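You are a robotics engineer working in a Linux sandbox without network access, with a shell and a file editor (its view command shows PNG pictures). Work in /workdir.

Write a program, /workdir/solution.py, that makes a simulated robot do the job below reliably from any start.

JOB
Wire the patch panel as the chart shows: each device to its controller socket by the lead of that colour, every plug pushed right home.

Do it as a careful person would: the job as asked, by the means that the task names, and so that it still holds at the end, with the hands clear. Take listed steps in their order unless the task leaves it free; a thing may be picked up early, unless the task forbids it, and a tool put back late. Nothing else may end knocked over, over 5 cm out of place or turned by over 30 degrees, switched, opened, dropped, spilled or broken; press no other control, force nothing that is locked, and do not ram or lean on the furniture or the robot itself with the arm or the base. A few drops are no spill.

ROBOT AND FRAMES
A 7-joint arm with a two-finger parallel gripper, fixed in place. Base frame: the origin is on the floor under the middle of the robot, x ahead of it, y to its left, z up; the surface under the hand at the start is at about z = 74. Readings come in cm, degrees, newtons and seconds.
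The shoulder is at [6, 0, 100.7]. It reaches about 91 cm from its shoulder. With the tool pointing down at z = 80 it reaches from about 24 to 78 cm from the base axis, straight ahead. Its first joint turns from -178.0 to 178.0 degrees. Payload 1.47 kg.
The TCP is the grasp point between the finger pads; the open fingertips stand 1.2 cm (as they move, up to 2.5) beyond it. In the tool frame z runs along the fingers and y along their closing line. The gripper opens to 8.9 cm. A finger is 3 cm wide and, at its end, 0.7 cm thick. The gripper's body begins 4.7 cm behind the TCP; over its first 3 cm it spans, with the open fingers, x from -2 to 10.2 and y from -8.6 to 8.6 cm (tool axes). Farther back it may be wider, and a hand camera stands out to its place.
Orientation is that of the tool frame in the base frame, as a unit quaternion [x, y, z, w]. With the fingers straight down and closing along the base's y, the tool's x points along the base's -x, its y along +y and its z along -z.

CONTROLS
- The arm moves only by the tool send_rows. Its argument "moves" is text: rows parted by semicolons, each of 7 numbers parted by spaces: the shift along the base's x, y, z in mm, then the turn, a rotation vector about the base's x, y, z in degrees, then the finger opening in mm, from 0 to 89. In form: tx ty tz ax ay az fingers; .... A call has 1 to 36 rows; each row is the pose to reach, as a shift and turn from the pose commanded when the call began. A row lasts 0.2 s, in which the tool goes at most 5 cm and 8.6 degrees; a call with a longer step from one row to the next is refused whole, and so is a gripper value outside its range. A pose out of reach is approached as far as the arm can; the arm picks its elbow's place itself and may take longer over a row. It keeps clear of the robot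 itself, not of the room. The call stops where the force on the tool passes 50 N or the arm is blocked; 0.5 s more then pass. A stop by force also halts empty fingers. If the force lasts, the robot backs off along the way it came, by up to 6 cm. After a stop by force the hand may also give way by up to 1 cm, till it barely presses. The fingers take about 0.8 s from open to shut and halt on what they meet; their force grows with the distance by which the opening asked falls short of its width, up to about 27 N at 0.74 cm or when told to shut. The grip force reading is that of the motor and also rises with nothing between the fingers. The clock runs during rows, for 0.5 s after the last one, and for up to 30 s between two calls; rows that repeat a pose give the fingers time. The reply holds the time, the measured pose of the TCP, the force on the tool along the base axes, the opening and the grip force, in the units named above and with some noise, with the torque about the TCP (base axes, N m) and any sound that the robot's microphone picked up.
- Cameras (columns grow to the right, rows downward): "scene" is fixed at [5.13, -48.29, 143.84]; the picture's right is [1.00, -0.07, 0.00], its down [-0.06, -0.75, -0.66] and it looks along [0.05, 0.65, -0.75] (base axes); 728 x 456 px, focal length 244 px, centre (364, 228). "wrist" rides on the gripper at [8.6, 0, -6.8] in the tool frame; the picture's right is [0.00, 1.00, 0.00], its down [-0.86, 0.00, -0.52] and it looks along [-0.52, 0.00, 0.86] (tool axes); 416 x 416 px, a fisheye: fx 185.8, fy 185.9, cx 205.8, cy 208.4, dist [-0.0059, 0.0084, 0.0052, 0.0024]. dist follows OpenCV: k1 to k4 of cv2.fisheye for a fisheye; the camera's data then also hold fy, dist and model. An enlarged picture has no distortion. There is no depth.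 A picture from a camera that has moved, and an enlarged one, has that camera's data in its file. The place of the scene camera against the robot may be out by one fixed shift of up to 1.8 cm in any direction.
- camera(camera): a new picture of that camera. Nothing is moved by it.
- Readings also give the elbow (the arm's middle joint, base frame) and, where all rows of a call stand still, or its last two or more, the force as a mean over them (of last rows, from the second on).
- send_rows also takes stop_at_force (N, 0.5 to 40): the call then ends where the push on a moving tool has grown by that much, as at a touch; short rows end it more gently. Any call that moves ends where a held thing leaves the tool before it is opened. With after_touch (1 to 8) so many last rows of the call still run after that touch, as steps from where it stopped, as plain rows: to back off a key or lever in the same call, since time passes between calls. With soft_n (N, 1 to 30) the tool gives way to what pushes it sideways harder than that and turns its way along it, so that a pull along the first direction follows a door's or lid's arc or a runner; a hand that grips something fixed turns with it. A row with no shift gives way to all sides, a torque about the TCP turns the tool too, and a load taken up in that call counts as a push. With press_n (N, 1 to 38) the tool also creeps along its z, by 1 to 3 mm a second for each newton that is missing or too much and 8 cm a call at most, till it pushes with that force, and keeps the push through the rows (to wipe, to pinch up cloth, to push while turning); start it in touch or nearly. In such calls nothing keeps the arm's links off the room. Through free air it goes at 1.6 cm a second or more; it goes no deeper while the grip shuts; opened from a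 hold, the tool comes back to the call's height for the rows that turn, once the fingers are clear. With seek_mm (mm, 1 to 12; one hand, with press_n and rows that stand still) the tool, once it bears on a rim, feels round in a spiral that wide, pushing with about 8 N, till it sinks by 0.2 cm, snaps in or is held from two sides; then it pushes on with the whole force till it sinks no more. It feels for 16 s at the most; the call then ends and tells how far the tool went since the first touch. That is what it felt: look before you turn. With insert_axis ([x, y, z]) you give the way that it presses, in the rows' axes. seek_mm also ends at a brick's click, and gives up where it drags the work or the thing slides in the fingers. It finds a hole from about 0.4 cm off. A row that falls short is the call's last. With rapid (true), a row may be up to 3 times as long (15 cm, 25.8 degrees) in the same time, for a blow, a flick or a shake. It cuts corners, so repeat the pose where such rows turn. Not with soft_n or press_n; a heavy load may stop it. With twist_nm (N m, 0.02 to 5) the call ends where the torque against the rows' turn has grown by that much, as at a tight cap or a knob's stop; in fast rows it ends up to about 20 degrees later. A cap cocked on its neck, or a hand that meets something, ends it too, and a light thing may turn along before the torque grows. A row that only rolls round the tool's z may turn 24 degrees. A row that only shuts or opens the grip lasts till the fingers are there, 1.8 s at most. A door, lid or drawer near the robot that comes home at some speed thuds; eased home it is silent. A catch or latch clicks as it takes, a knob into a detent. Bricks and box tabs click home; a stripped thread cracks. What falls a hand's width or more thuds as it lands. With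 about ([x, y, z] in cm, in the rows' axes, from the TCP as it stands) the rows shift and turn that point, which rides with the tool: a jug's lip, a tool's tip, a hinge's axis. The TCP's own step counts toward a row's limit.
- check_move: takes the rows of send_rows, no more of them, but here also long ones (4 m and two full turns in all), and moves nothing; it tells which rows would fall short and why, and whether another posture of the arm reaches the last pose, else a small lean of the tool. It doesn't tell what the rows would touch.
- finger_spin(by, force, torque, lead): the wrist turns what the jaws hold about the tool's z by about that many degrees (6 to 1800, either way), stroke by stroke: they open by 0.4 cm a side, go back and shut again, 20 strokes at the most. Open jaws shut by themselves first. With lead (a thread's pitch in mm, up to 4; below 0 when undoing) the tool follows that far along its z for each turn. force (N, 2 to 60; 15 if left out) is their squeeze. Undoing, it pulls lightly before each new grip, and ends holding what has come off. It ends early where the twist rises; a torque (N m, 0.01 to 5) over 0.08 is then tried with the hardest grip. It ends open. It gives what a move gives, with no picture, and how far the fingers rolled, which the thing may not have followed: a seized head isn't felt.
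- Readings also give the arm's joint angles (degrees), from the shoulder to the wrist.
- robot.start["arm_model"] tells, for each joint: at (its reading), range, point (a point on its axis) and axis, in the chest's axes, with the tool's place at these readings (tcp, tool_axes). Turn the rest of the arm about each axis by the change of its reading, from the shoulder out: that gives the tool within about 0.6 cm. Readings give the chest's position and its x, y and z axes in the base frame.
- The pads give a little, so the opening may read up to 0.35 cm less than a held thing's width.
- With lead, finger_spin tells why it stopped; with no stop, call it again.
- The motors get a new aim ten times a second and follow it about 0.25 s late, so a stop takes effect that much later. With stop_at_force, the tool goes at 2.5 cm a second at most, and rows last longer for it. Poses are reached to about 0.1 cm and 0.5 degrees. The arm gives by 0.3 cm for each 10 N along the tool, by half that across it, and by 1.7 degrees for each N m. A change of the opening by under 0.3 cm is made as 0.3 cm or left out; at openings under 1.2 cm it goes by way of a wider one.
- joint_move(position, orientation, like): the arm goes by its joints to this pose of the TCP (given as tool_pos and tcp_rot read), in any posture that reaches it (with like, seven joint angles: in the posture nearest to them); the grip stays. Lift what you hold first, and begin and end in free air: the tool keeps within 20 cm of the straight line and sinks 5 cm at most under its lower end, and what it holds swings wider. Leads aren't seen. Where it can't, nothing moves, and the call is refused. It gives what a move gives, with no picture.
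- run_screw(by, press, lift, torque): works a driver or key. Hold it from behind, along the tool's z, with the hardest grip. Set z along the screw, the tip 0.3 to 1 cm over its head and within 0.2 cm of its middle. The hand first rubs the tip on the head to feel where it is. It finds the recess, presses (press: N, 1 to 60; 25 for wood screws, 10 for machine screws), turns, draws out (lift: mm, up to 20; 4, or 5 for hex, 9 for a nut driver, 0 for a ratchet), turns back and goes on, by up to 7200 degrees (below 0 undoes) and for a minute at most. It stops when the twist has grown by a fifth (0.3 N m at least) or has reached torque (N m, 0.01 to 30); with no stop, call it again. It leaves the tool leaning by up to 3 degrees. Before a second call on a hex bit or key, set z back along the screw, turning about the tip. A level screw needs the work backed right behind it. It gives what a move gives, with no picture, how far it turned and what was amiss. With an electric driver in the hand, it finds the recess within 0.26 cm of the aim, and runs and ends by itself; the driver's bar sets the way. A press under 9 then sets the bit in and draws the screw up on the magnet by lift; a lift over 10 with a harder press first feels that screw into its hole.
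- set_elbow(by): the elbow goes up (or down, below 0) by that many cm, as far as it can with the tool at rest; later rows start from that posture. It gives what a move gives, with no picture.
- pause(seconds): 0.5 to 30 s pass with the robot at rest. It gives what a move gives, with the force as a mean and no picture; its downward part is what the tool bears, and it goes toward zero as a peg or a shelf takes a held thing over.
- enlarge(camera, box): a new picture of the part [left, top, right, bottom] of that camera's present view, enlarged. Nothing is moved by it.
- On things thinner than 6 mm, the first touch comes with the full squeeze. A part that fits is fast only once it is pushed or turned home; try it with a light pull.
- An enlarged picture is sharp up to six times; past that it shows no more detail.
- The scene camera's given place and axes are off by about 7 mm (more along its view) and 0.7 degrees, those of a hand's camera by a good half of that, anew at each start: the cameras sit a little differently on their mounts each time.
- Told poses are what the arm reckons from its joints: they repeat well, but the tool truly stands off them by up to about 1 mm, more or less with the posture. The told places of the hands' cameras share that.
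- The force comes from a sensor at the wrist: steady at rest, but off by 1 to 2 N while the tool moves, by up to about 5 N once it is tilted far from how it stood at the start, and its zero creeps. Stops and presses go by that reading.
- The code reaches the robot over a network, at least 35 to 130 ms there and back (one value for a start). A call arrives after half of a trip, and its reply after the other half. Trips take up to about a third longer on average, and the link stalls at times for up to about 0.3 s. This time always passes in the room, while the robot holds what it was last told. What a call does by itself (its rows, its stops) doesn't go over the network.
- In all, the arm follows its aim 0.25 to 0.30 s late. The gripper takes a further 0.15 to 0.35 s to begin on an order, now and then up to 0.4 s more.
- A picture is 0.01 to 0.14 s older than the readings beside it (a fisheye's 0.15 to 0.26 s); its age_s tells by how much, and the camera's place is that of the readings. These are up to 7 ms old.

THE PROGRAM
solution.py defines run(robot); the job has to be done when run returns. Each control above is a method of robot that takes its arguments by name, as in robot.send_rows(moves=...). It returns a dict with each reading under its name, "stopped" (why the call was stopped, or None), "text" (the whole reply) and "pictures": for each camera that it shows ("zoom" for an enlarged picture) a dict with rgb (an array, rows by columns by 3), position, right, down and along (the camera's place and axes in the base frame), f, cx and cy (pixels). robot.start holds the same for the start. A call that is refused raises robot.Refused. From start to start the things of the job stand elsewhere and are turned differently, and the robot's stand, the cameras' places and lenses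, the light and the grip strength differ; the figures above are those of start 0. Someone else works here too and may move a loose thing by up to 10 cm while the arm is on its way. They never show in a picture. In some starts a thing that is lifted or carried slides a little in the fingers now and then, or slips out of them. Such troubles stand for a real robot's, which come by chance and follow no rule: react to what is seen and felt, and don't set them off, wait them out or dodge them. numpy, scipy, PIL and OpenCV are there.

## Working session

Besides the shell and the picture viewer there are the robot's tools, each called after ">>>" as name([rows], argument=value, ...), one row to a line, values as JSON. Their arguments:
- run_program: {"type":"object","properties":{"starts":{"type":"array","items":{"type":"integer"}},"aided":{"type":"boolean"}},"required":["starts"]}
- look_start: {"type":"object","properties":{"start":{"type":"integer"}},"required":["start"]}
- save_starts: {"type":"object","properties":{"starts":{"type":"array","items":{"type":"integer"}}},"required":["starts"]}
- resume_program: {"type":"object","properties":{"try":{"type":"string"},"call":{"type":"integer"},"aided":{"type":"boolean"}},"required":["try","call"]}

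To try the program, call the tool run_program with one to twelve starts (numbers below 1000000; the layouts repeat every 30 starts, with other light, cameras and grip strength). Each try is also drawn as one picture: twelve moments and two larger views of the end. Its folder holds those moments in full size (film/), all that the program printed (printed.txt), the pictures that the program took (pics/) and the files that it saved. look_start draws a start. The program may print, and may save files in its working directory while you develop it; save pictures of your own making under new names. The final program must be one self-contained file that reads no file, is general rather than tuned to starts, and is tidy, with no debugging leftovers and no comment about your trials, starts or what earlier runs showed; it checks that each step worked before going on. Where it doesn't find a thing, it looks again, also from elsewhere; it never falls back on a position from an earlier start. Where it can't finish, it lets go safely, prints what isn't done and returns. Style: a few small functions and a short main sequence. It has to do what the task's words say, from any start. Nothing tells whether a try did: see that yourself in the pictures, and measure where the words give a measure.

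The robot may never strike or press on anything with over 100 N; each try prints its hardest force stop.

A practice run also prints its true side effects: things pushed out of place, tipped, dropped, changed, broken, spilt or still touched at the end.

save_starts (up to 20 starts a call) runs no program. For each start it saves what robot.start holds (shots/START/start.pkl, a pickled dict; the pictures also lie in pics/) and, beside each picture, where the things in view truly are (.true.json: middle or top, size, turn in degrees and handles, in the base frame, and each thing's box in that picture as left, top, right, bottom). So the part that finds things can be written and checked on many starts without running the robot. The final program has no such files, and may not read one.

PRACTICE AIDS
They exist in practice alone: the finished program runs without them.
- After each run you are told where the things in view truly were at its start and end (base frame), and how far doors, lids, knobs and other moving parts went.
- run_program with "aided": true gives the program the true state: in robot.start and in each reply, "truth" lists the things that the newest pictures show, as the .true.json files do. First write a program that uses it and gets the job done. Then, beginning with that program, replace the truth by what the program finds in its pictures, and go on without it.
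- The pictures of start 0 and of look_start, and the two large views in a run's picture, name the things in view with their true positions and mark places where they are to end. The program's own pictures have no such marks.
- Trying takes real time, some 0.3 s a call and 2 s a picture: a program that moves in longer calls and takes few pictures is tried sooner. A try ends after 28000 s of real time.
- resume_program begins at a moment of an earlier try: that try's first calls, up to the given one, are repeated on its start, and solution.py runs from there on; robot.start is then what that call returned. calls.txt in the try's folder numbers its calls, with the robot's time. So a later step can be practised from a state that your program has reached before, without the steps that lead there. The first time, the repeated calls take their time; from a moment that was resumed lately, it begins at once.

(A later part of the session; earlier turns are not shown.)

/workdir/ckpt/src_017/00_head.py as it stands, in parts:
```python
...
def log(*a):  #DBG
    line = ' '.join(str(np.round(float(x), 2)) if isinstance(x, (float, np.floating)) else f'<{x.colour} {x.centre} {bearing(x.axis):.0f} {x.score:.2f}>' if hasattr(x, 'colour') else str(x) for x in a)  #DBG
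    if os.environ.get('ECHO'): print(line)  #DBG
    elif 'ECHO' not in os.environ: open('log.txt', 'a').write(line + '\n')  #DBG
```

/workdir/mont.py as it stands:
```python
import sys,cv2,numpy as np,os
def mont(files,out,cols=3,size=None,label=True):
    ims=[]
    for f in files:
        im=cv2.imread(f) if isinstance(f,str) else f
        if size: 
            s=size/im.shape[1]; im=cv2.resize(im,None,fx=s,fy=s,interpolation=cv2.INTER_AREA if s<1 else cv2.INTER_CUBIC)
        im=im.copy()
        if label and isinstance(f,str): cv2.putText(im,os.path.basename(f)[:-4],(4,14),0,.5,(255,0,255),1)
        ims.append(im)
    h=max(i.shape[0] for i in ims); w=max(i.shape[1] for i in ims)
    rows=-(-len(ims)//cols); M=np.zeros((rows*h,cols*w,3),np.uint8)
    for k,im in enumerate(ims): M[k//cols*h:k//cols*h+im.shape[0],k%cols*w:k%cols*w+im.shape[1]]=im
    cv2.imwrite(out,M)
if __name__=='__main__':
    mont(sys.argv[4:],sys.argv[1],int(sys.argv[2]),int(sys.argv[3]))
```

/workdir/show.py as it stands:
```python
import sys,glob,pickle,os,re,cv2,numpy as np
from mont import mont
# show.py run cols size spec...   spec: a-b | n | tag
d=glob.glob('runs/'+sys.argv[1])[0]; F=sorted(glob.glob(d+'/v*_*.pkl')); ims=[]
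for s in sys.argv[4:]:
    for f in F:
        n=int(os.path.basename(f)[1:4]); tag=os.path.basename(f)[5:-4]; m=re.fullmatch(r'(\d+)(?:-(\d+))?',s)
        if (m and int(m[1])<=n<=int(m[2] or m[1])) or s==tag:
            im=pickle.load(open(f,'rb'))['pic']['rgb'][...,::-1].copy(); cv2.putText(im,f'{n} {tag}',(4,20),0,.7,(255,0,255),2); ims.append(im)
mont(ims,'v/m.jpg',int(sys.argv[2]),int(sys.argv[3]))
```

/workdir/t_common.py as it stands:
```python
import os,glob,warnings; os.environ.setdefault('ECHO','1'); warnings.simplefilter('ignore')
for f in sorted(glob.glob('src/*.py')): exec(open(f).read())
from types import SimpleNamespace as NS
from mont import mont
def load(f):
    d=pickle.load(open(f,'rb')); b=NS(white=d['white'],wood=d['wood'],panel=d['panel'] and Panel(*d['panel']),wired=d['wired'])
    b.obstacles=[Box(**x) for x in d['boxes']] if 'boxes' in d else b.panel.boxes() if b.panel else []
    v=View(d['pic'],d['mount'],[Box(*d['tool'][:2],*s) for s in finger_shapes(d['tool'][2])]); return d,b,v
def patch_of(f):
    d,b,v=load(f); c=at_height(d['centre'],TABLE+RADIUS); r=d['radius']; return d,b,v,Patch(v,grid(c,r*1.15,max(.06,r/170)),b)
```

View /workdir/v/m.jpg

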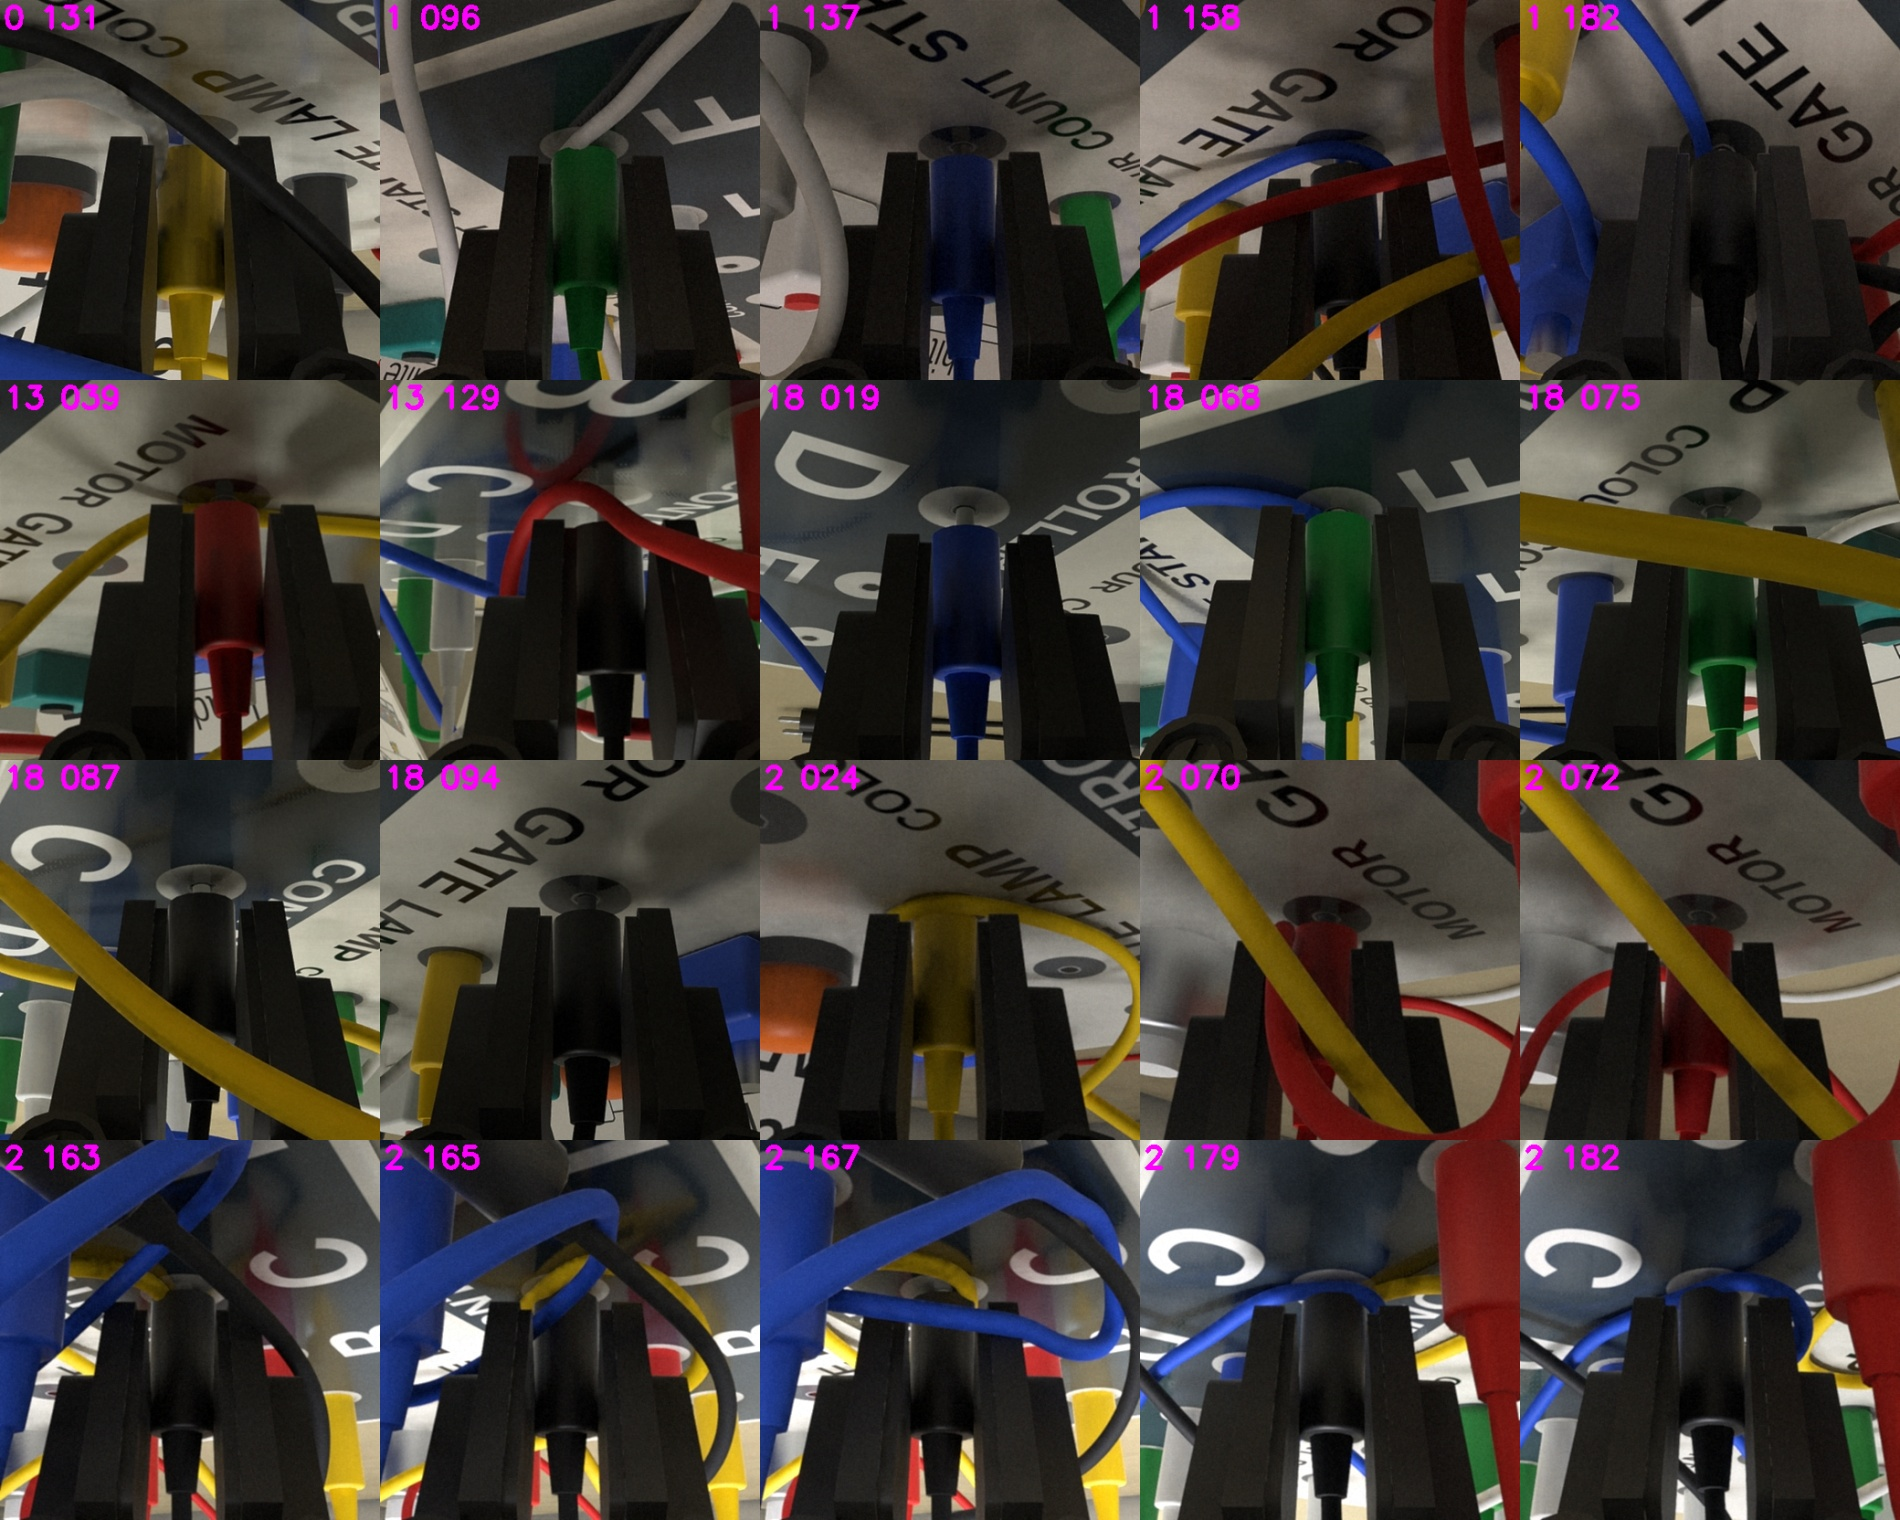

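```bash
cd /workdir && python show.py 017_start6 4 480 17 18 19 $(ls runs/017_start6/ | grep _end | head -5 | cut -c2-4); grep -n -A32 'pic 18 near' runs/017_start6/log.txt | cut -c1-150
```

```text
104:  pic 18 near [169, 178, 243, 252]
105-pin (0, 0) <off0.90 y-0.06 p8 w0 sc0.73> ring [0.04 0.02] 0.82
106-   . 102.5 [51.18 23.26 83.52] [0.4, -0.2, 0.3] 1.29 28.1 [ 25  20  10 116 -30  52 -63]  
107-   . 104.4 [51.11 23.18 82.35] [0.5, 0.4, 0.3] 1.29 27.6 [ 25  21  10 116 -31  50 -62] row 7: the force on the tool changed by as much as was aske
108-   . 105.6 [51.14 23.17 82.28] [2.6, -0.3, 1.6] 1.29 27.8 [ 26  21   9 116 -32  50 -62]  
109-   . 106.7 [51.14 23.16 82.07] [1.2, -0.6, 3.0] 1.29 27.5 [ 25  21   9 117 -32  49 -62]  
110-   . 107.9 [51.14 23.17 82.02] [0.2, -1.0, 5.8] 1.29 28.0 [ 25  21   9 117 -32  49 -61]  
111-   . 109.1 [51.13 23.15 81.75] [0.4, 0.4, 5.0] 1.29 28.4 [ 25  21   9 117 -32  49 -61]  
112-   . 110.2 [51.14 23.17 81.74] [-1.1, -1.4, 8.9] 1.29 27.6 [ 26  21   9 117 -32  49 -61]  
113-   . 111.4 [51.15 23.19 81.66] [-1.5, -1.0, 11.1] 1.29 28.0 [ 26  21   9 117 -32  49 -61]  
114-   . 112.6 [51.14 23.18 81.63] [-1.0, -0.7, 12.6] 1.29 28.4 [ 26  21   9 117 -32  49 -61]  
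115-   . 113.8 [51.16 23.21 81.56] [-1.7, -1.1, 14.5] 1.29 27.6 [ 26  21   9 117 -32  49 -61]  
116-   . 114.9 [51.15 23.21 81.52] [-1.2, -0.7, 16.7] 1.29 27.9 [ 26  21   9 117 -33  48 -60]  
117-   . 116.1 [51.1  23.24 81.28] [-0.5, -0.2, 15.5] 1.29 27.8 [ 26  21   9 117 -33  48 -60]  
118-   . 117.3 [51.07 23.23 81.23] [-1.1, 0.0, 18.1] 1.29 28.0 [ 26  21   9 118 -33  48 -60]  
119-   . 118.4 [50.98 23.24 81.02] [-1.4, 0.2, 17.8] 1.29 28.2 [ 26  22   9 118 -33  47 -60]  snap
120-   . 119.4 [51.01 23.25 81.07] [3.5, -0.4, 1.0] 1.29 27.9 [ 26  22   9 117 -33  48 -60]  
121-SEAT True True 0.28:1 0.49:3 0.54:6 0.81:5 0.82:9 0.90:11 0.93:12 1.00:14 1.04:16 1.28:15 1.33:18 1.54:18*
122-   . 121.0 [50.94 23.26 81.06] [0.3, -0.2, 0.1] 2.38 0.0 [ 25  22   9 117 -32  48 -61]  
123-   . 125.5 [50.4  24.31 90.58] [0.1, -0.4, -0.1] 2.38 0.0 [ 25  13  12 113 -26  60 -67]  
124-   . 127.5 [50.31 24.29 94.03] [0.3, -0.3, 0.0] 2.38 0.0 [ 25  10  12 110 -24  65 -69]  
125-scene 19 ok [[51.7, 22.0, 78.7]]
126-   . 129.7 [31.37  6.91 99.96] [0.2, -0.2, 0.5] 2.38 0.0 [ 15 -59   0 159   0  65   0]  
127-   . 130.9 [ 31.39   7.03 100.  ] [0.4, -0.4, 0.2] 2.38 0.1 [ 15 -59   0 159   0  65   0]  
128-  pic 20 wide [91, 45, 318, 272]
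129-  effort <yellow [37.6  -0.29 74.65] -100 0.99> 0.0 0.0 False 10.45 0
130-  effort <yellow [45.48 19.67 74.65] 170 0.65> 0.06 0.0 False 13.75 0
131-PLUG <yellow [37.6  -0.29 74.65] -100 0.99> (1, 2)
132-ready <yellow [37.6  -0.29 74.65] -100 0.99> 0.0 -100.0
133-   . 135.0 [38.    1.87 94.  ] [0.2, 0.0, 0.3] 2.38 0.0 [ 32   5   2 129 -40  97 148]  
134-   . 136.8 [37.97  1.92 79.98] [0.6, 0.1, 0.4] 2.38 0.2 [ 31  24   1 130 -42  81 161]  
135-  pic 21 close [157, 212, 254, 310]
136-again <yellow [37.6  -0.29 74.65] -100 0.99> -> <yellow [37.59 -0.26 74.65] -101 0.98>
```

View /workdir/v/m.jpg

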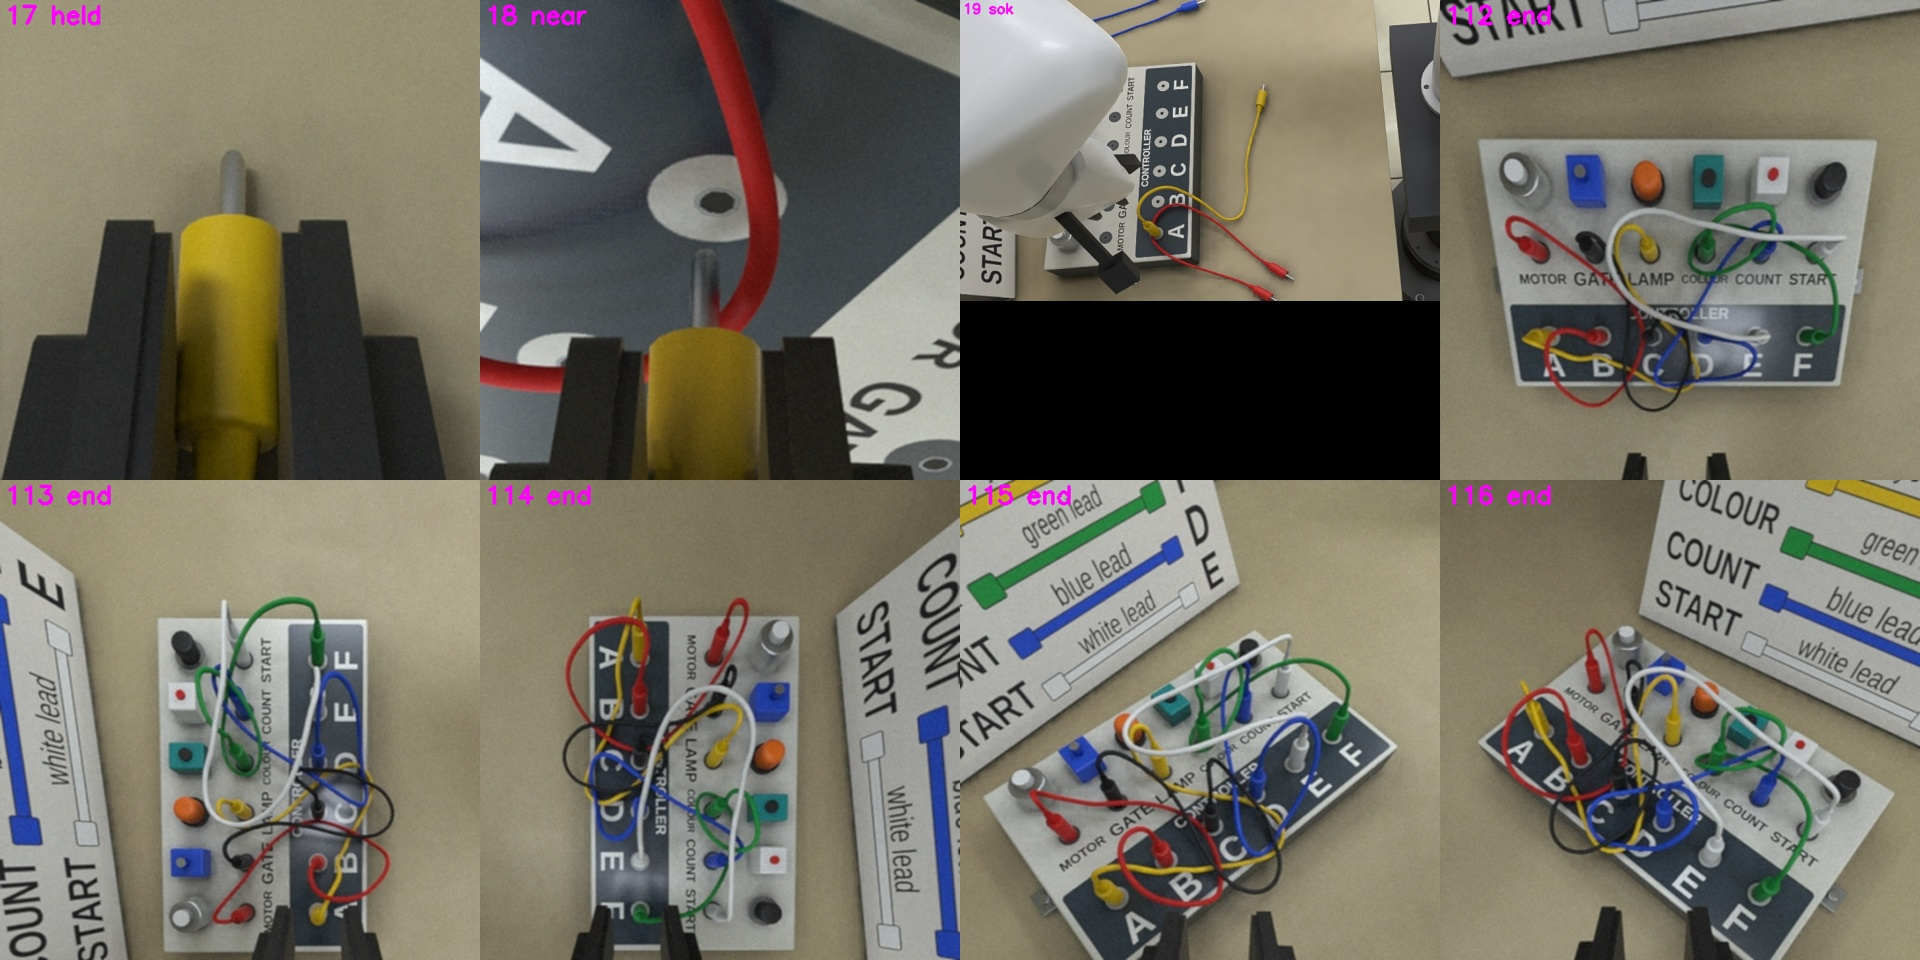

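```bash
cd /workdir && cat > t_seat.py <<'E'
import sys,glob,re
for r in sorted(sum((glob.glob('runs/'+a+'*') for a in sys.argv[2:]),[])):
    pin=None;pic=0
    for l in open(r+'/log.txt'):
        if l.startswith('  pic'): pic=l.split()[1]
        if l.startswith('pin '): pin=re.sub(r'ring \[.*\]','',l[4:].strip())
        if l.startswith('contact'): pin=pin[:7]+'c'+l[l.index('<'):].strip()
        if l.startswith('SEAT'):
            t=l.split()[3:]
            ok=l.startswith('SEAT True True')
            if len(t)>4 and (sys.argv[1]=='all' or (sys.argv[1]=='ok')==ok): print(r[5:8]+'/'+r[14:],pic,pin[:46],' '.join(t[-6:] if ok else t[2:]))
E
python t_seat.py ok 017 | sed 's/  */ /g' | cut -c5-
```

```text
0 18 (0, 5) <off0.54 y0.01 p-0 w-0 sc0.82> 1.0 0.84:6 0.88:8 0.95:11 0.99:13 1.41:9* 1.41:13
0 23 (1, 3) <off0.65 y-0.13 p0 w1 sc0.95> 1.0 0.76:6 0.80:8 0.89:12 0.93:13 1.35:8* 1.35:12
0 33 (0, 2) <off0.62 y-0.10 p-0 w0 sc0.78> 1.0 0.81:7 0.85:8 0.88:11 0.98:14 1.36:10* 1.36:15
0 38 (1, 1) <off0.41 y-0.11 p2 w-1 sc0.90> 1.0 0.78:7 0.82:9 0.88:12 0.94:13 1.38:9* 1.38:13
0 48 (0, 4) <off0.63 y0.01 p0 w0 sc0.76> 1.0 0.83:8 0.89:11 0.94:13 1.01:15 1.42:11* 1.43:14
0 56 (1, 5) <off0.74 y0.01 p1 w1 sc0.80> 1.0 0.89:7 0.97:11 1.02:12 1.05:15 1.48:11* 1.48:15
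0 66 (0, 1) <off0.56 y-0.00 p1 w0 sc0.78> 1.0 0.86:7 0.91:9 0.96:11 1.02:14 1.41:9* 1.42:13
0 71 (1, 0) <off0.68 y-0.15 p-0 w1 sc0.87> 1.0 0.83:8 0.87:10 0.90:10 0.94:13 1.38:9* 1.39:11
0 82 (0, 3) c<off0.64 y-0.11 p3 w0 sc0.00> 0.75:8 0.81:11 0.85:13 0.90:15 1.30:11* 1.31:15
0 103 (1, 4) c<off0.61 y-0.00 p2 w-0 sc0.00> 0.77:7 0.81:8 0.88:11 0.93:13 1.37:10* 1.36:12
0 113 (0, 0) <off0.67 y0.24 p0 w-4 sc0.77> 1.0 0.80:7 0.86:10 0.90:12 0.95:14 1.38:11* 1.38:16
0 140 (1, 2) <off0.51 y-0.16 p0 w3 sc0.87> 0.67 0.79:6 0.88:8 0.92:12 1.00:14 1.44:9* 1.44:14
1 18 (0, 1) <off0.63 y-0.05 p0 w1 sc0.82> 1.0 0.80:9 0.84:11 0.89:12 0.98:15 1.36:10* 1.37:14
1 26 (1, 0) <off0.41 y-0.00 p-2 w0 sc0.89> 1.0 0.81:7 0.86:10 0.90:12 0.98:14 1.41:9* 1.41:13
1 36 (0, 4) <off0.72 y-0.06 p1 w1 sc0.76> 1.0 0.73:8 0.78:9 0.85:12 0.89:14 0.98:16 1.39:12*
1 58 (0, 4) <off0.56 y0.08 p1 w-1 sc0.77> 1.0 0.93:8 0.96:9 1.02:11 1.09:14 1.50:9* 1.49:13
1 66 (1, 5) <off0.73 y0.20 p2 w-3 sc0.93> 1.0 0.84:8 0.89:10 0.94:12 0.99:14 1.39:10* 1.40:13
1 77 (0, 0) c<off0.30 y0.14 p-1 w-2 sc0.00> 0.77:6 0.82:10 0.88:11 0.91:14 0.95:16 1.39:12*
1 85 (1, 2) <off0.72 y0.11 p1 w-2 sc0.96> 1.0 0.81:9 0.85:11 0.90:13 0.95:15 0.99:17 1.41:13*
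1 97 (0, 5) <off0.72 y-0.03 p1 w-0 sc0.82> 0.85 0.75:9 0.79:11 0.87:13 0.94:16 1.35:11* 1.35:15
1 102 (1, 3) <off0.62 y-0.07 p-0 w2 sc0.98> 1.0 0.87:8 0.91:11 0.96:12 1.00:15 1.41:10* 1.41:14
1 131 (0, 3) <off0.51 y-0.03 p0 w1 sc0.73> 1.0 0.74:9 0.79:12 0.84:13 0.90:14 1.34:11* 1.34:15
1 138 (1, 4) <off0.50 y-0.01 p1 w-0 sc0.97> 1.0 0.78:7 0.81:8 0.85:10 0.90:12 0.95:15 1.34:11*
1 148 (0, 2) <off0.66 y-0.02 p2 w0 sc0.84> 1.0 0.88:8 0.96:11 1.01:13 1.40:8* 1.40:10 1.41:14
1 183 (1, 1) <off1.06 y0.11 p25 w-4 sc0.63> 1.0 0.89:8 0.96:11 1.01:13 1.06:15 1.10:17 1.51:14*
13 18 (0, 0) <off0.57 y0.03 p-0 w-1 sc0.83> 1.0 0.86:8 0.92:10 0.99:12 1.03:14 1.43:10* 1.44:13
13 23 (1, 2) <off0.60 y0.39 p-0 w-5 sc0.97> 1.0 0.83:8 0.92:11 0.96:12 1.01:15 1.41:11* 1.41:14
13 33 (0, 1) <off0.69 y0.06 p0 w0 sc0.83> 1.0 0.84:7 0.92:10 0.97:12 1.05:13 1.42:10* 1.43:14
13 40 (1, 0) <off0.56 y-0.11 p-0 w1 sc0.92> 1.0 0.86:8 0.90:10 0.97:13 1.01:15 1.38:11* 1.39:16
13 50 (0, 5) <off0.64 y0.02 p4 w2 sc0.76> 1.0 0.79:6 0.88:9 0.92:12 0.98:15 1.02:16 1.47:12*
13 55 (1, 3) <off0.54 y0.02 p-0 w-0 sc0.94> 1.0 0.81:7 0.84:8 0.92:11 0.98:13 1.41:8* 1.40:12
13 77 (0, 4) <off0.61 y-0.00 p0 w-1 sc0.74> 1.0 0.80:6 0.85:8 0.93:12 1.04:14 1.44:9* 1.45:14
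13 100 (1, 5) c<off0.33 y0.01 p6 w1 sc0.00> 0.75:9 0.80:11 0.84:13 0.87:14 1.29:10* 1.29:14
13 110 (0, 3) <off0.59 y0.03 p-0 w-1 sc0.79> 1.0 0.83:8 0.91:11 0.97:13 1.01:14 1.41:11* 1.41:15
13 115 (1, 4) <off1.03 y0.33 p6 w-2 sc0.65> 1.0 0.87:10 0.95:11 1.08:12 1.12:14 1.57:10* 1.57:14
13 137 (0, 2) <off0.69 y0.18 p-0 w-0 sc0.63> 0.48 0.80:7 0.88:10 0.93:12 1.31:8* 1.40:9 1.40:16
13 172 (1, 1) <off0.63 y0.11 p1 w-1 sc0.92> 1.0 0.91:9 0.94:11 1.01:14 1.04:15 1.48:10* 1.49:15
18 20 (0, 3) <off0.67 y-0.06 p1 w0 sc0.81> 1.0 0.70:6 0.75:9 0.80:12 0.91:15 1.29:8* 1.30:13
18 25 (1, 4) <off0.57 y0.06 p1 w-2 sc0.73> 0.85 0.87:7 0.94:10 0.99:12 1.04:15 1.45:10* 1.44:13
18 35 (0, 4) <off0.72 y-0.09 p4 w-0 sc0.74> 1.0 0.82:10 0.86:11 0.95:14 1.00:16 1.05:18 1.51:14*
18 42 (1, 5) <off0.82 y-0.25 p1 w3 sc0.92> 1.0 0.84:7 0.89:10 0.98:13 1.02:15 1.42:11* 1.42:14
18 52 (0, 0) <off0.67 y0.02 p1 w-1 sc0.83> 1.0 0.73:7 0.77:9 0.85:12 0.95:13 0.97:16 1.37:12*
18 57 (1, 2) <off0.65 y-0.04 p3 w-2 sc0.86> 0.4 0.80:9 0.83:11 0.92:13 0.96:15 1.01:16 1.49:11*
18 69 (0, 5) <off0.62 y-0.13 p6 w1 sc0.75> 0.85 0.81:7 0.88:10 0.95:12 0.99:14 1.40:11* 1.41:14
18 76 (1, 3) <off0.67 y-0.19 p1 w3 sc0.92> 1.0 0.81:11 0.84:11 0.89:14 0.93:17 0.99:19 1.44:14*
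18 88 (0, 2) <off0.63 y-0.02 p1 w-1 sc0.60> 1.0 0.72:9 0.77:12 0.88:13 0.94:15 1.39:10* 1.39:15
18 95 (1, 1) <off0.53 y-0.12 p2 w1 sc0.89> 1.0 0.54:8 0.61:12 0.67:14 0.75:16 1.21:10* 1.21:14
18 105 (0, 1) <off0.67 y-0.10 p7 w1 sc0.74> 0.75 0.73:10 0.81:13 0.87:15 0.92:19 1.43:11* 1.44:14
18 110 (1, 0) <off0.70 y-0.13 p1 w2 sc0.79> 0.87 0.76:10 0.80:13 0.86:15 0.94:16 0.98:19 1.48:13*
2 18 (0, 0) <off0.63 y-0.05 p1 w1 sc0.80> 1.0 0.69:7 0.76:10 0.82:12 1.28:7* 1.28:10 1.29:13
2 25 (1, 2) <off0.48 y-0.12 p0 w0 sc0.97> 1.0 0.82:8 0.86:10 0.90:11 0.93:14 0.96:16 1.44:12*
2 35 (0, 3) <off0.72 y0.02 p1 w-0 sc0.78> 1.0 0.80:7 0.85:10 0.92:13 0.97:14 1.34:9* 1.35:14
2 46 (1, 4) <off0.69 y0.04 p1 w-1 sc0.83> 1.0 0.82:7 0.86:10 0.90:12 0.97:13 1.03:16 1.46:12*
2 56 (0, 1) <off0.58 y-0.03 p1 w-1 sc0.79> 1.0 0.86:8 0.91:10 0.98:13 1.01:16 1.41:11* 1.41:17
2 73 (1, 0) <off0.75 y0.10 p1 w-3 sc0.93> 1.0 0.75:8 0.80:10 0.87:12 0.94:15 1.04:16 1.43:11*
2 83 (0, 5) <off0.60 y-0.09 p1 w1 sc0.80> 1.0 0.79:7 0.84:10 0.90:12 0.94:13 1.37:9* 1.37:14
2 98 (0, 5) <off0.67 y-0.06 p3 w1 sc0.80> 1.0 0.81:8 0.85:10 0.90:12 0.94:14 0.98:18 1.42:12*
2 103 (1, 3) <off1.19 y0.00 p20 w1 sc0.83> 0.98 0.72:8 0.80:11 0.83:12 1.27:8* 1.28:10 1.28:14
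2 116 (0, 4) <off0.58 y-0.00 p1 w-0 sc0.72> 1.0 0.70:6 0.84:10 0.89:12 0.93:14 1.30:9* 1.35:13
2 138 (1, 5) <off0.53 y-0.11 p1 w1 sc0.88> 1.0 0.80:6 0.87:8 0.89:12 0.92:15 0.96:16 1.43:11*
2 193 (0, 2) c<off0.69 y0.06 p-1 w-1 sc0.00> 0.81:7 0.87:10 0.94:12 1.02:15 1.41:9* 1.42:15
2 229 (0, 2) <off0.64 y0.01 p1 w1 sc0.79> 0.83 0.69:5 0.73:8 0.84:10 0.86:13 0.92:15 1.33:11*
3 18 (0, 0) <off0.60 y-0.12 p-0 w2 sc0.78> 1.0 0.81:7 0.89:9 0.96:12 1.00:14 1.38:9* 1.40:14
3 23 (1, 2) <off0.70 y-0.01 p-0 w1 sc0.98> 1.0 0.96:9 1.00:10 1.03:13 1.07:15 1.50:10* 1.50:15
3 35 (0, 3) <off0.79 y-0.02 p0 w2 sc0.74> 1.0 0.88:6 0.95:10 0.99:12 1.04:15 1.48:10* 1.49:14
3 40 (1, 4) <off0.56 y0.01 p-1 w2 sc0.95> 1.0 0.87:7 0.94:10 1.03:13 1.06:14 1.47:11* 1.47:15
3 50 (0, 4) <off0.64 y0.13 p1 w-2 sc0.75> 1.0 0.82:7 0.87:9 0.93:12 0.99:14 1.41:9* 1.42:14
3 55 (1, 5) <off0.61 y0.07 p1 w1 sc0.91> 1.0 0.84:7 0.92:9 0.93:12 1.00:14 1.43:10* 1.44:14
3 68 (0, 2) c<off0.20 y-0.01 p1 w-2 sc0.00> 0.86:7 0.89:9 0.98:13 1.03:14 1.44:10* 1.43:14
3 76 (1, 1) <off0.68 y0.06 p1 w-1 sc0.85> 0.78 0.83:6 0.91:9 0.95:11 0.98:13 1.47:9* 1.46:14
3 86 (0, 1) <off0.69 y0.11 p-0 w1 sc0.79> 1.0 0.82:7 0.86:10 0.95:13 0.98:14 1.41:9* 1.41:16
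3 94 (1, 0) <off0.47 y-0.06 p-6 w0 sc0.92> 1.0 0.90:9 0.94:11 1.01:13 1.06:15 1.46:11* 1.45:14
3 104 (0, 5) <off0.62 y0.03 p0 w1 sc0.76> 1.0 0.89:8 0.93:10 1.01:12 1.06:13 1.44:9* 1.45:13
3 134 (1, 3) <off0.58 y0.07 p1 w0 sc0.84> 0.9 0.77:6 0.81:8 0.91:12 0.96:14 1.33:11* 1.39:12
6 18 (0, 0) <off0.90 y-0.06 p8 w0 sc0.73> 0.82 0.93:12 1.00:14 1.04:16 1.28:15 1.33:18 1.54:18*
6 23 (1, 2) <off0.70 y-0.01 p1 w0 sc0.92> 1.0 0.92:9 0.97:9 1.04:12 1.09:14 1.53:10* 1.54:13
6 33 (0, 3) <off0.66 y-0.02 p1 w-1 sc0.71> 0.6 0.88:7 0.92:9 1.02:12 1.05:14 1.45:10* 1.45:15
6 38 (1, 4) <off0.57 y0.01 p1 w-1 sc0.87> 1.0 0.91:8 0.95:10 1.04:12 1.08:14 1.50:9* 1.51:14
6 50 (0, 1) <off0.87 y-0.01 p20 w1 sc0.87> 1.0 0.88:9 0.92:11 0.98:14 1.02:15 1.40:10* 1.40:16
6 58 (1, 0) <off0.80 y-0.12 p0 w1 sc0.88> 1.0 0.91:8 0.93:11 0.98:12 1.44:9* 1.45:10 1.45:14
6 68 (0, 5) <off0.76 y0.00 p6 w0 sc0.77> 1.0 0.85:8 0.92:10 0.97:12 1.03:15 1.43:9* 1.44:13
6 76 (1, 3) <off0.59 y-0.04 p1 w-0 sc0.84> 0.82 1.04:8 1.11:10 1.15:12 1.22:15 1.43:14 1.65:13*
6 88 (0, 4) <off0.50 y-0.06 p3 w2 sc0.74> 1.0 0.83:8 0.90:11 0.95:13 0.99:14 1.42:11* 1.42:15
6 93 (1, 5) <off0.61 y-0.03 p2 w1 sc0.84> 1.0 0.86:7 0.95:10 1.00:12 1.45:8* 1.45:11 1.46:15
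6 105 (0, 2) <off0.40 y-0.05 p9 w0 sc0.75> 0.73 0.80:6 0.85:8 0.89:10 0.94:13 0.98:15 1.41:12*
6 110 (1, 1) <off0.56 y-0.21 p-2 w3 sc0.79> 1.0 0.84:9 0.89:11 0.93:13 0.97:15 1.37:11* 1.36:15
8 18 (0, 4) <off0.57 y-0.06 p1 w-2 sc0.79> 1.0 0.88:7 0.91:9 1.03:12 1.44:7* 1.45:11 1.46:15
8 23 (1, 5) <off0.78 y-0.07 p3 w0 sc0.86> 1.0 0.86:8 0.90:11 0.91:13 0.98:15 1.05:17 1.45:13*
8 33 (0, 0) <off0.60 y0.01 p1 w0 sc0.80> 1.0 0.78:8 0.83:10 0.89:12 0.92:14 1.33:9* 1.34:14
8 38 (1, 2) <off0.53 y-0.01 p-0 w-1 sc0.97> 0.82 0.81:7 0.87:9 0.92:11 0.96:13 1.39:8* 1.40:12
8 50 (0, 3) <off0.64 y-0.01 p1 w-1 sc0.77> 1.0 0.78:8 0.82:10 0.87:14 0.93:15 1.38:10* 1.38:14
8 55 (1, 4) <off0.61 y0.09 p-0 w-3 sc0.91> 1.0 0.89:8 0.92:10 0.99:13 1.02:14 1.43:11* 1.43:15
8 67 (0, 2) <off0.58 y0.04 p-0 w-0 sc0.80> 1.0 0.71:5 0.80:8 0.87:12 0.94:14 1.27:8* 1.37:14
8 80 (1, 1) <off0.28 y-0.10 p-2 w8 sc0.58> 1.0 0.80:8 0.89:11 0.93:13 0.97:15 1.39:11* 1.40:15
8 90 (0, 5) <off0.64 y-0.03 p-0 w-1 sc0.84> 1.0 0.93:7 1.03:10 1.07:12 1.10:14 1.51:9* 1.52:13
8 99 (1, 3) <off0.56 y-0.08 p-0 w0 sc0.87> 0.93 0.87:8 0.92:11 0.96:13 0.99:14 1.41:10* 1.41:14
8 109 (0, 1) <off0.72 y-0.11 p5 w0 sc0.80> 1.0 0.81:7 0.87:10 0.92:12 0.98:14 1.40:9* 1.40:14
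8 130 (1, 0) <off0.64 y0.01 p-0 w-1 sc0.82> 1.0 0.79:6 0.83:9 0.85:10 0.95:12 0.99:15 1.39:12*
```

```bash
cd /workdir && python t_seat.py bad 017 | sed 's/  */ /g' | cut -c5-
```

```text
0 130 (1, 2) c<off0.26 y0.06 p-5 w-1 sc0.00> 0.43:5 0.73:6 0.73:8 0.74:11 0.75:12 0.76:14 0.79:18 0.86:20
1 95 (0, 5) <off0.68 y-0.01 p1 w0 sc0.73> 0.83 0.39:6 0.63:5 0.74:7 0.79:10 0.82:12 0.87:14 1.05:14 1.07:16 1.08:19
1 136 (1, 4) <off0.54 y-0.11 p1 w2 sc0.71> 0.75 0.44:5 0.69:4 0.69:6 0.71:9 0.74:11 0.83:14 0.87:16 0.91:18 0.96:20
1 157 (1, 1) c<off0.78 y0.05 p0 w-2 sc0.00> 0.30:5 0.37:7 0.63:5 0.64:9 0.64:12 0.67:15 0.70:16 0.76:19
1 181 (1, 1) c<off1.26 y-0.07 p25 w2 sc0.00> 0.55:6 0.82:5 0.81:9 0.81:12 0.85:14 0.88:15 0.93:19 1.01:22
13 38 (1, 0) <off0.59 y-0.07 p-0 w0 sc0.92> 1.0 0.46:6 0.73:4 0.77:6 0.83:9 0.87:11 0.95:13 0.99:15 1.20:15 1.20:18 1.21:19
13 128 (0, 2) <off0.18 y-0.14 p-13 w1 sc0.79> 1.0 0.50:7 0.79:6 0.78:10 0.78:15 0.79:17 0.86:19
18 18 (0, 3) <off0.77 y-0.01 p1 w-1 sc0.77> 1.0 0.40:4 0.65:3 0.72:6 0.72:11 0.74:13 0.77:15 0.81:20
18 67 (0, 5) <off0.78 y-0.04 p6 w-2 sc0.80> 1.0 0.51:7 0.74:3 0.74:7 0.84:11 0.87:12 0.97:15 1.02:17 1.25:16 1.25:19 1.37:21
18 74 (1, 3) <off0.67 y-0.31 p1 w4 sc0.92> 1.0 0.37:5 0.43:6 0.68:4 0.68:9 0.73:11 0.78:13 0.82:15 0.85:16 0.89:20
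18 86 (0, 2) <off0.65 y-0.03 p1 w0 sc0.70> 1.0 0.42:5 0.68:4 0.68:9 0.71:11 0.76:14 0.85:16 0.93:18 0.98:20
18 93 (1, 1) <off0.57 y0.09 p2 w-3 sc0.89> 1.0 0.48:3 0.49:6 0.55:8 0.60:11 0.65:14 0.68:17
2 23 (1, 2) <off0.57 y0.01 p0 w-1 sc0.95> 0.78 0.75:3 0.80:6 0.83:7 0.87:10 0.93:11 0.95:13 1.00:15 1.23:15 1.23:18 1.24:20
2 69 (1, 0) <off0.88 y0.43 p1 w-7 sc0.88> 0.72 0.38:5 0.68:3 0.72:6 0.77:9 0.81:12 0.84:14 0.88:17 0.91:19 0.98:21
2 71 (1, 0) <off0.78 y0.19 p1 w-4 sc0.90> 0.68 0.27:4 0.37:6 0.64:4 0.66:8 0.69:10 0.72:13 0.74:16 0.81:17 0.87:21
2 162 (0, 2) <off0.70 y-0.05 p0 w1 sc0.83> 0.52 0.68:3 0.78:6 0.81:8 0.88:10 0.95:13 1.02:15 1.20:16 1.26:18 1.37:19*
2 164 (0, 2) <off0.64 y-0.05 p0 w1 sc0.89> 0.55 0.45:6 0.73:5 0.75:7 0.82:10 0.94:13 1.09:12 1.13:16 1.17:19
2 166 (0, 2) <off0.59 y-0.08 p0 w1 sc0.78> 0.78 0.55:2 0.68:5 0.75:8 0.83:11 0.88:13 0.92:15 1.09:16 1.09:20
2 178 (0, 2) <off0.74 y0.07 p4 w-2 sc0.98> 0.77 0.37:5 0.62:4 0.68:6 0.73:8 0.81:12 0.85:13 0.87:16 1.02:17 1.06:20
2 181 (0, 2) c<off0.89 y0.01 p6 w-0 sc0.00> 0.70:2 0.73:5 0.78:8 0.90:10 0.95:13 0.99:14 1.18:15 1.23:16 1.23:20
3 33 (0, 3) <off0.82 y-0.26 p0 w4 sc0.82> 1.0 0.50:4 0.76:3 0.87:6 0.89:8 0.92:12 0.96:16 0.99:17 1.04:21
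3 65 (0, 2) <off0.63 y-0.01 p1 w-1 sc0.83> 1.0 0.72:3 0.77:5 0.85:8 0.91:10 0.96:12 1.01:14 1.19:14 1.20:17 1.39:18 1.57:18 1.64:20
3 115 (1, 3) <off0.53 y-0.06 p-6 w1 sc0.73> 0.68 0.52:4 0.59:5 0.88:4 0.91:6 0.98:10 1.02:11 1.09:14 1.12:16 1.25:16 1.25:19 1.41:20
3 123 (1, 3) <off0.56 y-0.07 p0 w2 sc0.81> 0.57 0.49:6 0.81:4 0.84:7 0.87:9 0.99:11 1.02:13 1.05:15 1.20:14 1.20:18 1.24:20
3 125 (1, 3) <off0.55 y-0.05 p0 w4 sc0.74> 0.63 0.56:5 0.76:4 0.78:6 0.78:10 0.79:12 0.88:14 0.90:16 0.99:18 1.12:19
3 127 (1, 3) <off0.33 y-0.07 p0 w2 sc0.85> 0.38 0.31:1 0.42:3 0.46:3 0.74:2 0.79:6 0.88:8 0.92:10 0.96:11 1.01:14 1.06:15 1.21:16 1.26:17 1.34:21*
6 48 (0, 1) <off1.12 y-0.03 p20 w1 sc0.91> 0.9 0.52:5 0.83:4 0.88:7 0.90:8 0.99:11 1.04:13 1.08:15 1.24:17 1.31:17 1.46:19*
6 86 (0, 4) <off0.68 y-0.03 p3 w2 sc0.80> 1.0 0.48:6 0.75:4 0.75:8 0.80:11 0.85:15 0.88:17 0.98:18 1.13:19
6 103 (0, 2) <off0.96 y-0.05 p9 w2 sc0.81> 0.82 0.45:6 0.76:4 0.81:7 0.86:9 0.92:11 0.97:13 1.03:15 1.20:15 1.24:18 1.50:18 1.61:19 1.75:21
8 48 (0, 3) <off0.64 y-0.01 p1 w-1 sc0.79> 1.0 0.44:5 0.67:6 0.68:9 0.70:12 0.78:15 0.85:17 0.90:19
8 65 (0, 2) <off0.69 y-0.05 p-0 w0 sc0.89> 0.72 0.68:2 0.76:5 0.80:8 0.87:11 0.94:12 1.13:12 1.16:16 1.23:18 1.27:20
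8 75 (1, 1) <off0.52 y-0.04 p1 w1 sc0.82> 1.0 0.60:2 0.70:6 0.74:7 0.83:10 0.88:12 0.91:14 1.10:14 1.19:17*
8 95 (1, 3) <off0.58 y-0.23 p-0 w5 sc0.89> 0.8 0.42:6 0.65:4 0.69:7 0.75:10 0.76:12 0.79:14 0.85:17 0.86:18 0.90:20
8 97 (1, 3) <off0.58 y-0.17 p-0 w3 sc0.79> 1.0 0.45:6 0.71:4 0.76:6 0.82:8 0.85:10 0.92:12 0.97:15 1.16:14 1.18:17 1.22:19 1.23:20
8 117 (1, 0) <off0.69 y-0.37 p0 w6 sc0.76> 0.75 0.39:5 0.41:7 0.72:6 0.77:8 0.79:9 0.84:11 0.90:15 0.93:16 0.97:19 0.99:20
```

```bash
cd /workdir && cat t_held.py | head -40; python t_held.py 017_start2:124-132 017_start8:119-124 017_start1:167-171 2>&1 | tail -3
```

```text
import sys; exec(open('t_common.py').read())
place0,level=level_pose(UP*(TABLE+RADIUS),0)
NOM=Held(([BARREL/2,0,TABLE+RADIUS]-place0)@level, np.array([1.,0,0])@level)
def desc(h):
    f=(h.front-NOM.front)@level.T; a=h.axis@level.T; t=(h.tip-NOM.tip)@level.T
    return f's{f[0]:.2f} y{f[1]:.2f} h{f[2]:.2f} p{-np.degrees(np.arcsin(a[2])):.0f} w{np.degrees(np.arcsin(a[1])):.0f}', f'tip {t[0]:.2f} {t[1]:.2f} {t[2]:.2f} sc{h.score:.2f}'
def draw(v,arm,h,tag):
    im=np.ascontiguousarray(v.picture['rgb'][...,::-1]); im=np.uint8(255*(im/255.)**.7)
    F=arm.place+arm.axes@h.front; A=arm.axes@h.axis; s=unit(np.cross(F-v.origin,A)); n=np.cross(A,s); n*=-np.sign(n@(F-v.origin)); o=np.cross(s,unit(F-v.origin))
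    P=[F+RADIUS*(np.cos(a)*n+np.sin(a)*s) for a in np.linspace(-1.2,1.2,9)]+[F+A*l+s*r for l in(.55,.85,1.15) for r in(-PIN_RADIUS,PIN_RADIUS)]+[F+A*(PIN-PIN_RADIUS)+PIN_RADIUS*(np.cos(a)*o+np.sin(a)*s) for a in(-.8,0,.8)]
    c=v.project(F+A*.5); x0,y0=int(max(0,c[0]-90)),int(max(0,c[1]-90)); k=2
    im=cv2.resize(im[y0:y0+180,x0:x0+180],None,fx=k,fy=k,interpolation=cv2.INTER_CUBIC)
    for p in v.project(P): cv2.circle(im,(int((p[0]-x0+.5)*k),int((p[1]-y0+.5)*k)),1,(255,0,255),-1)
    for i,t in enumerate((tag,*desc(h))): cv2.putText(im,t,(2,im.shape[0]-45+18*i),0,.55,(0,255,255),1)
    return im
if __name__=='__main__':
  ims=[]
  for spec in sys.argv[1:]:
    run,rng=spec.split(':'); lo,hi=map(int,rng.split('-')); h=None
    for f in sorted(glob.glob(f'runs/{run}/v*_*.pkl')):
        n=int(os.path.basename(f)[1:4]); tag=os.path.basename(f)[5:-4]
        if not lo<=n<=hi or tag not in('held','near','miss'): continue
        d,b,v=load(f); arm=NS(place=d['tool'][0],axes=d['tool'][1]); t0=time.time()
        if tag=='held':
            nom=Held((at_height(arm.place+arm.axes@NOM.front,TABLE+RADIUS)-arm.place)@arm.axes,NOM.axis); h=g=fit_held(v,arm,nom,.42)
        elif h is None: continue
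        else: g=fit_held(v,arm,h)
        print(run,n,tag,*desc(g),round(time.time()-t0,1)); ims.append(draw(v,arm,g,f'{n} {tag}'))
  mont(ims[:36],'v/m.jpg',6,300)
  File "/workdir/mont.py", line 11, in mont
    h=max(i.shape[0] for i in ims); w=max(i.shape[1] for i in ims)
ValueError: max() iterable argument is empty
```

```bash
cd /workdir && python - <<'E'
import glob,pickle,os,re,cv2
from mont import mont
ims=[]
for r,a,b in (('017_start2',124,129),('017_start8',119,124),('017_start1',166,171),('017_start13',85,90)):
    for n in range(a,b+1):
        f=glob.glob(f'runs/{r}/v{n:03d}_*')[0]
        im=pickle.load(open(f,'rb'))['pic']['rgb'][...,::-1].copy(); h=im.shape[0]; im=im[int(h*.15):int(h*.8),int(h*.17):int(h*.82)].copy(); cv2.putText(im,r[9:]+' '+os.path.basename(f)[1:-4],(4,20),0,.7,(255,0,255),2); ims.append(im)
mont(ims,'v/m2.jpg',6,320)
E
```

```text
(no output)
```

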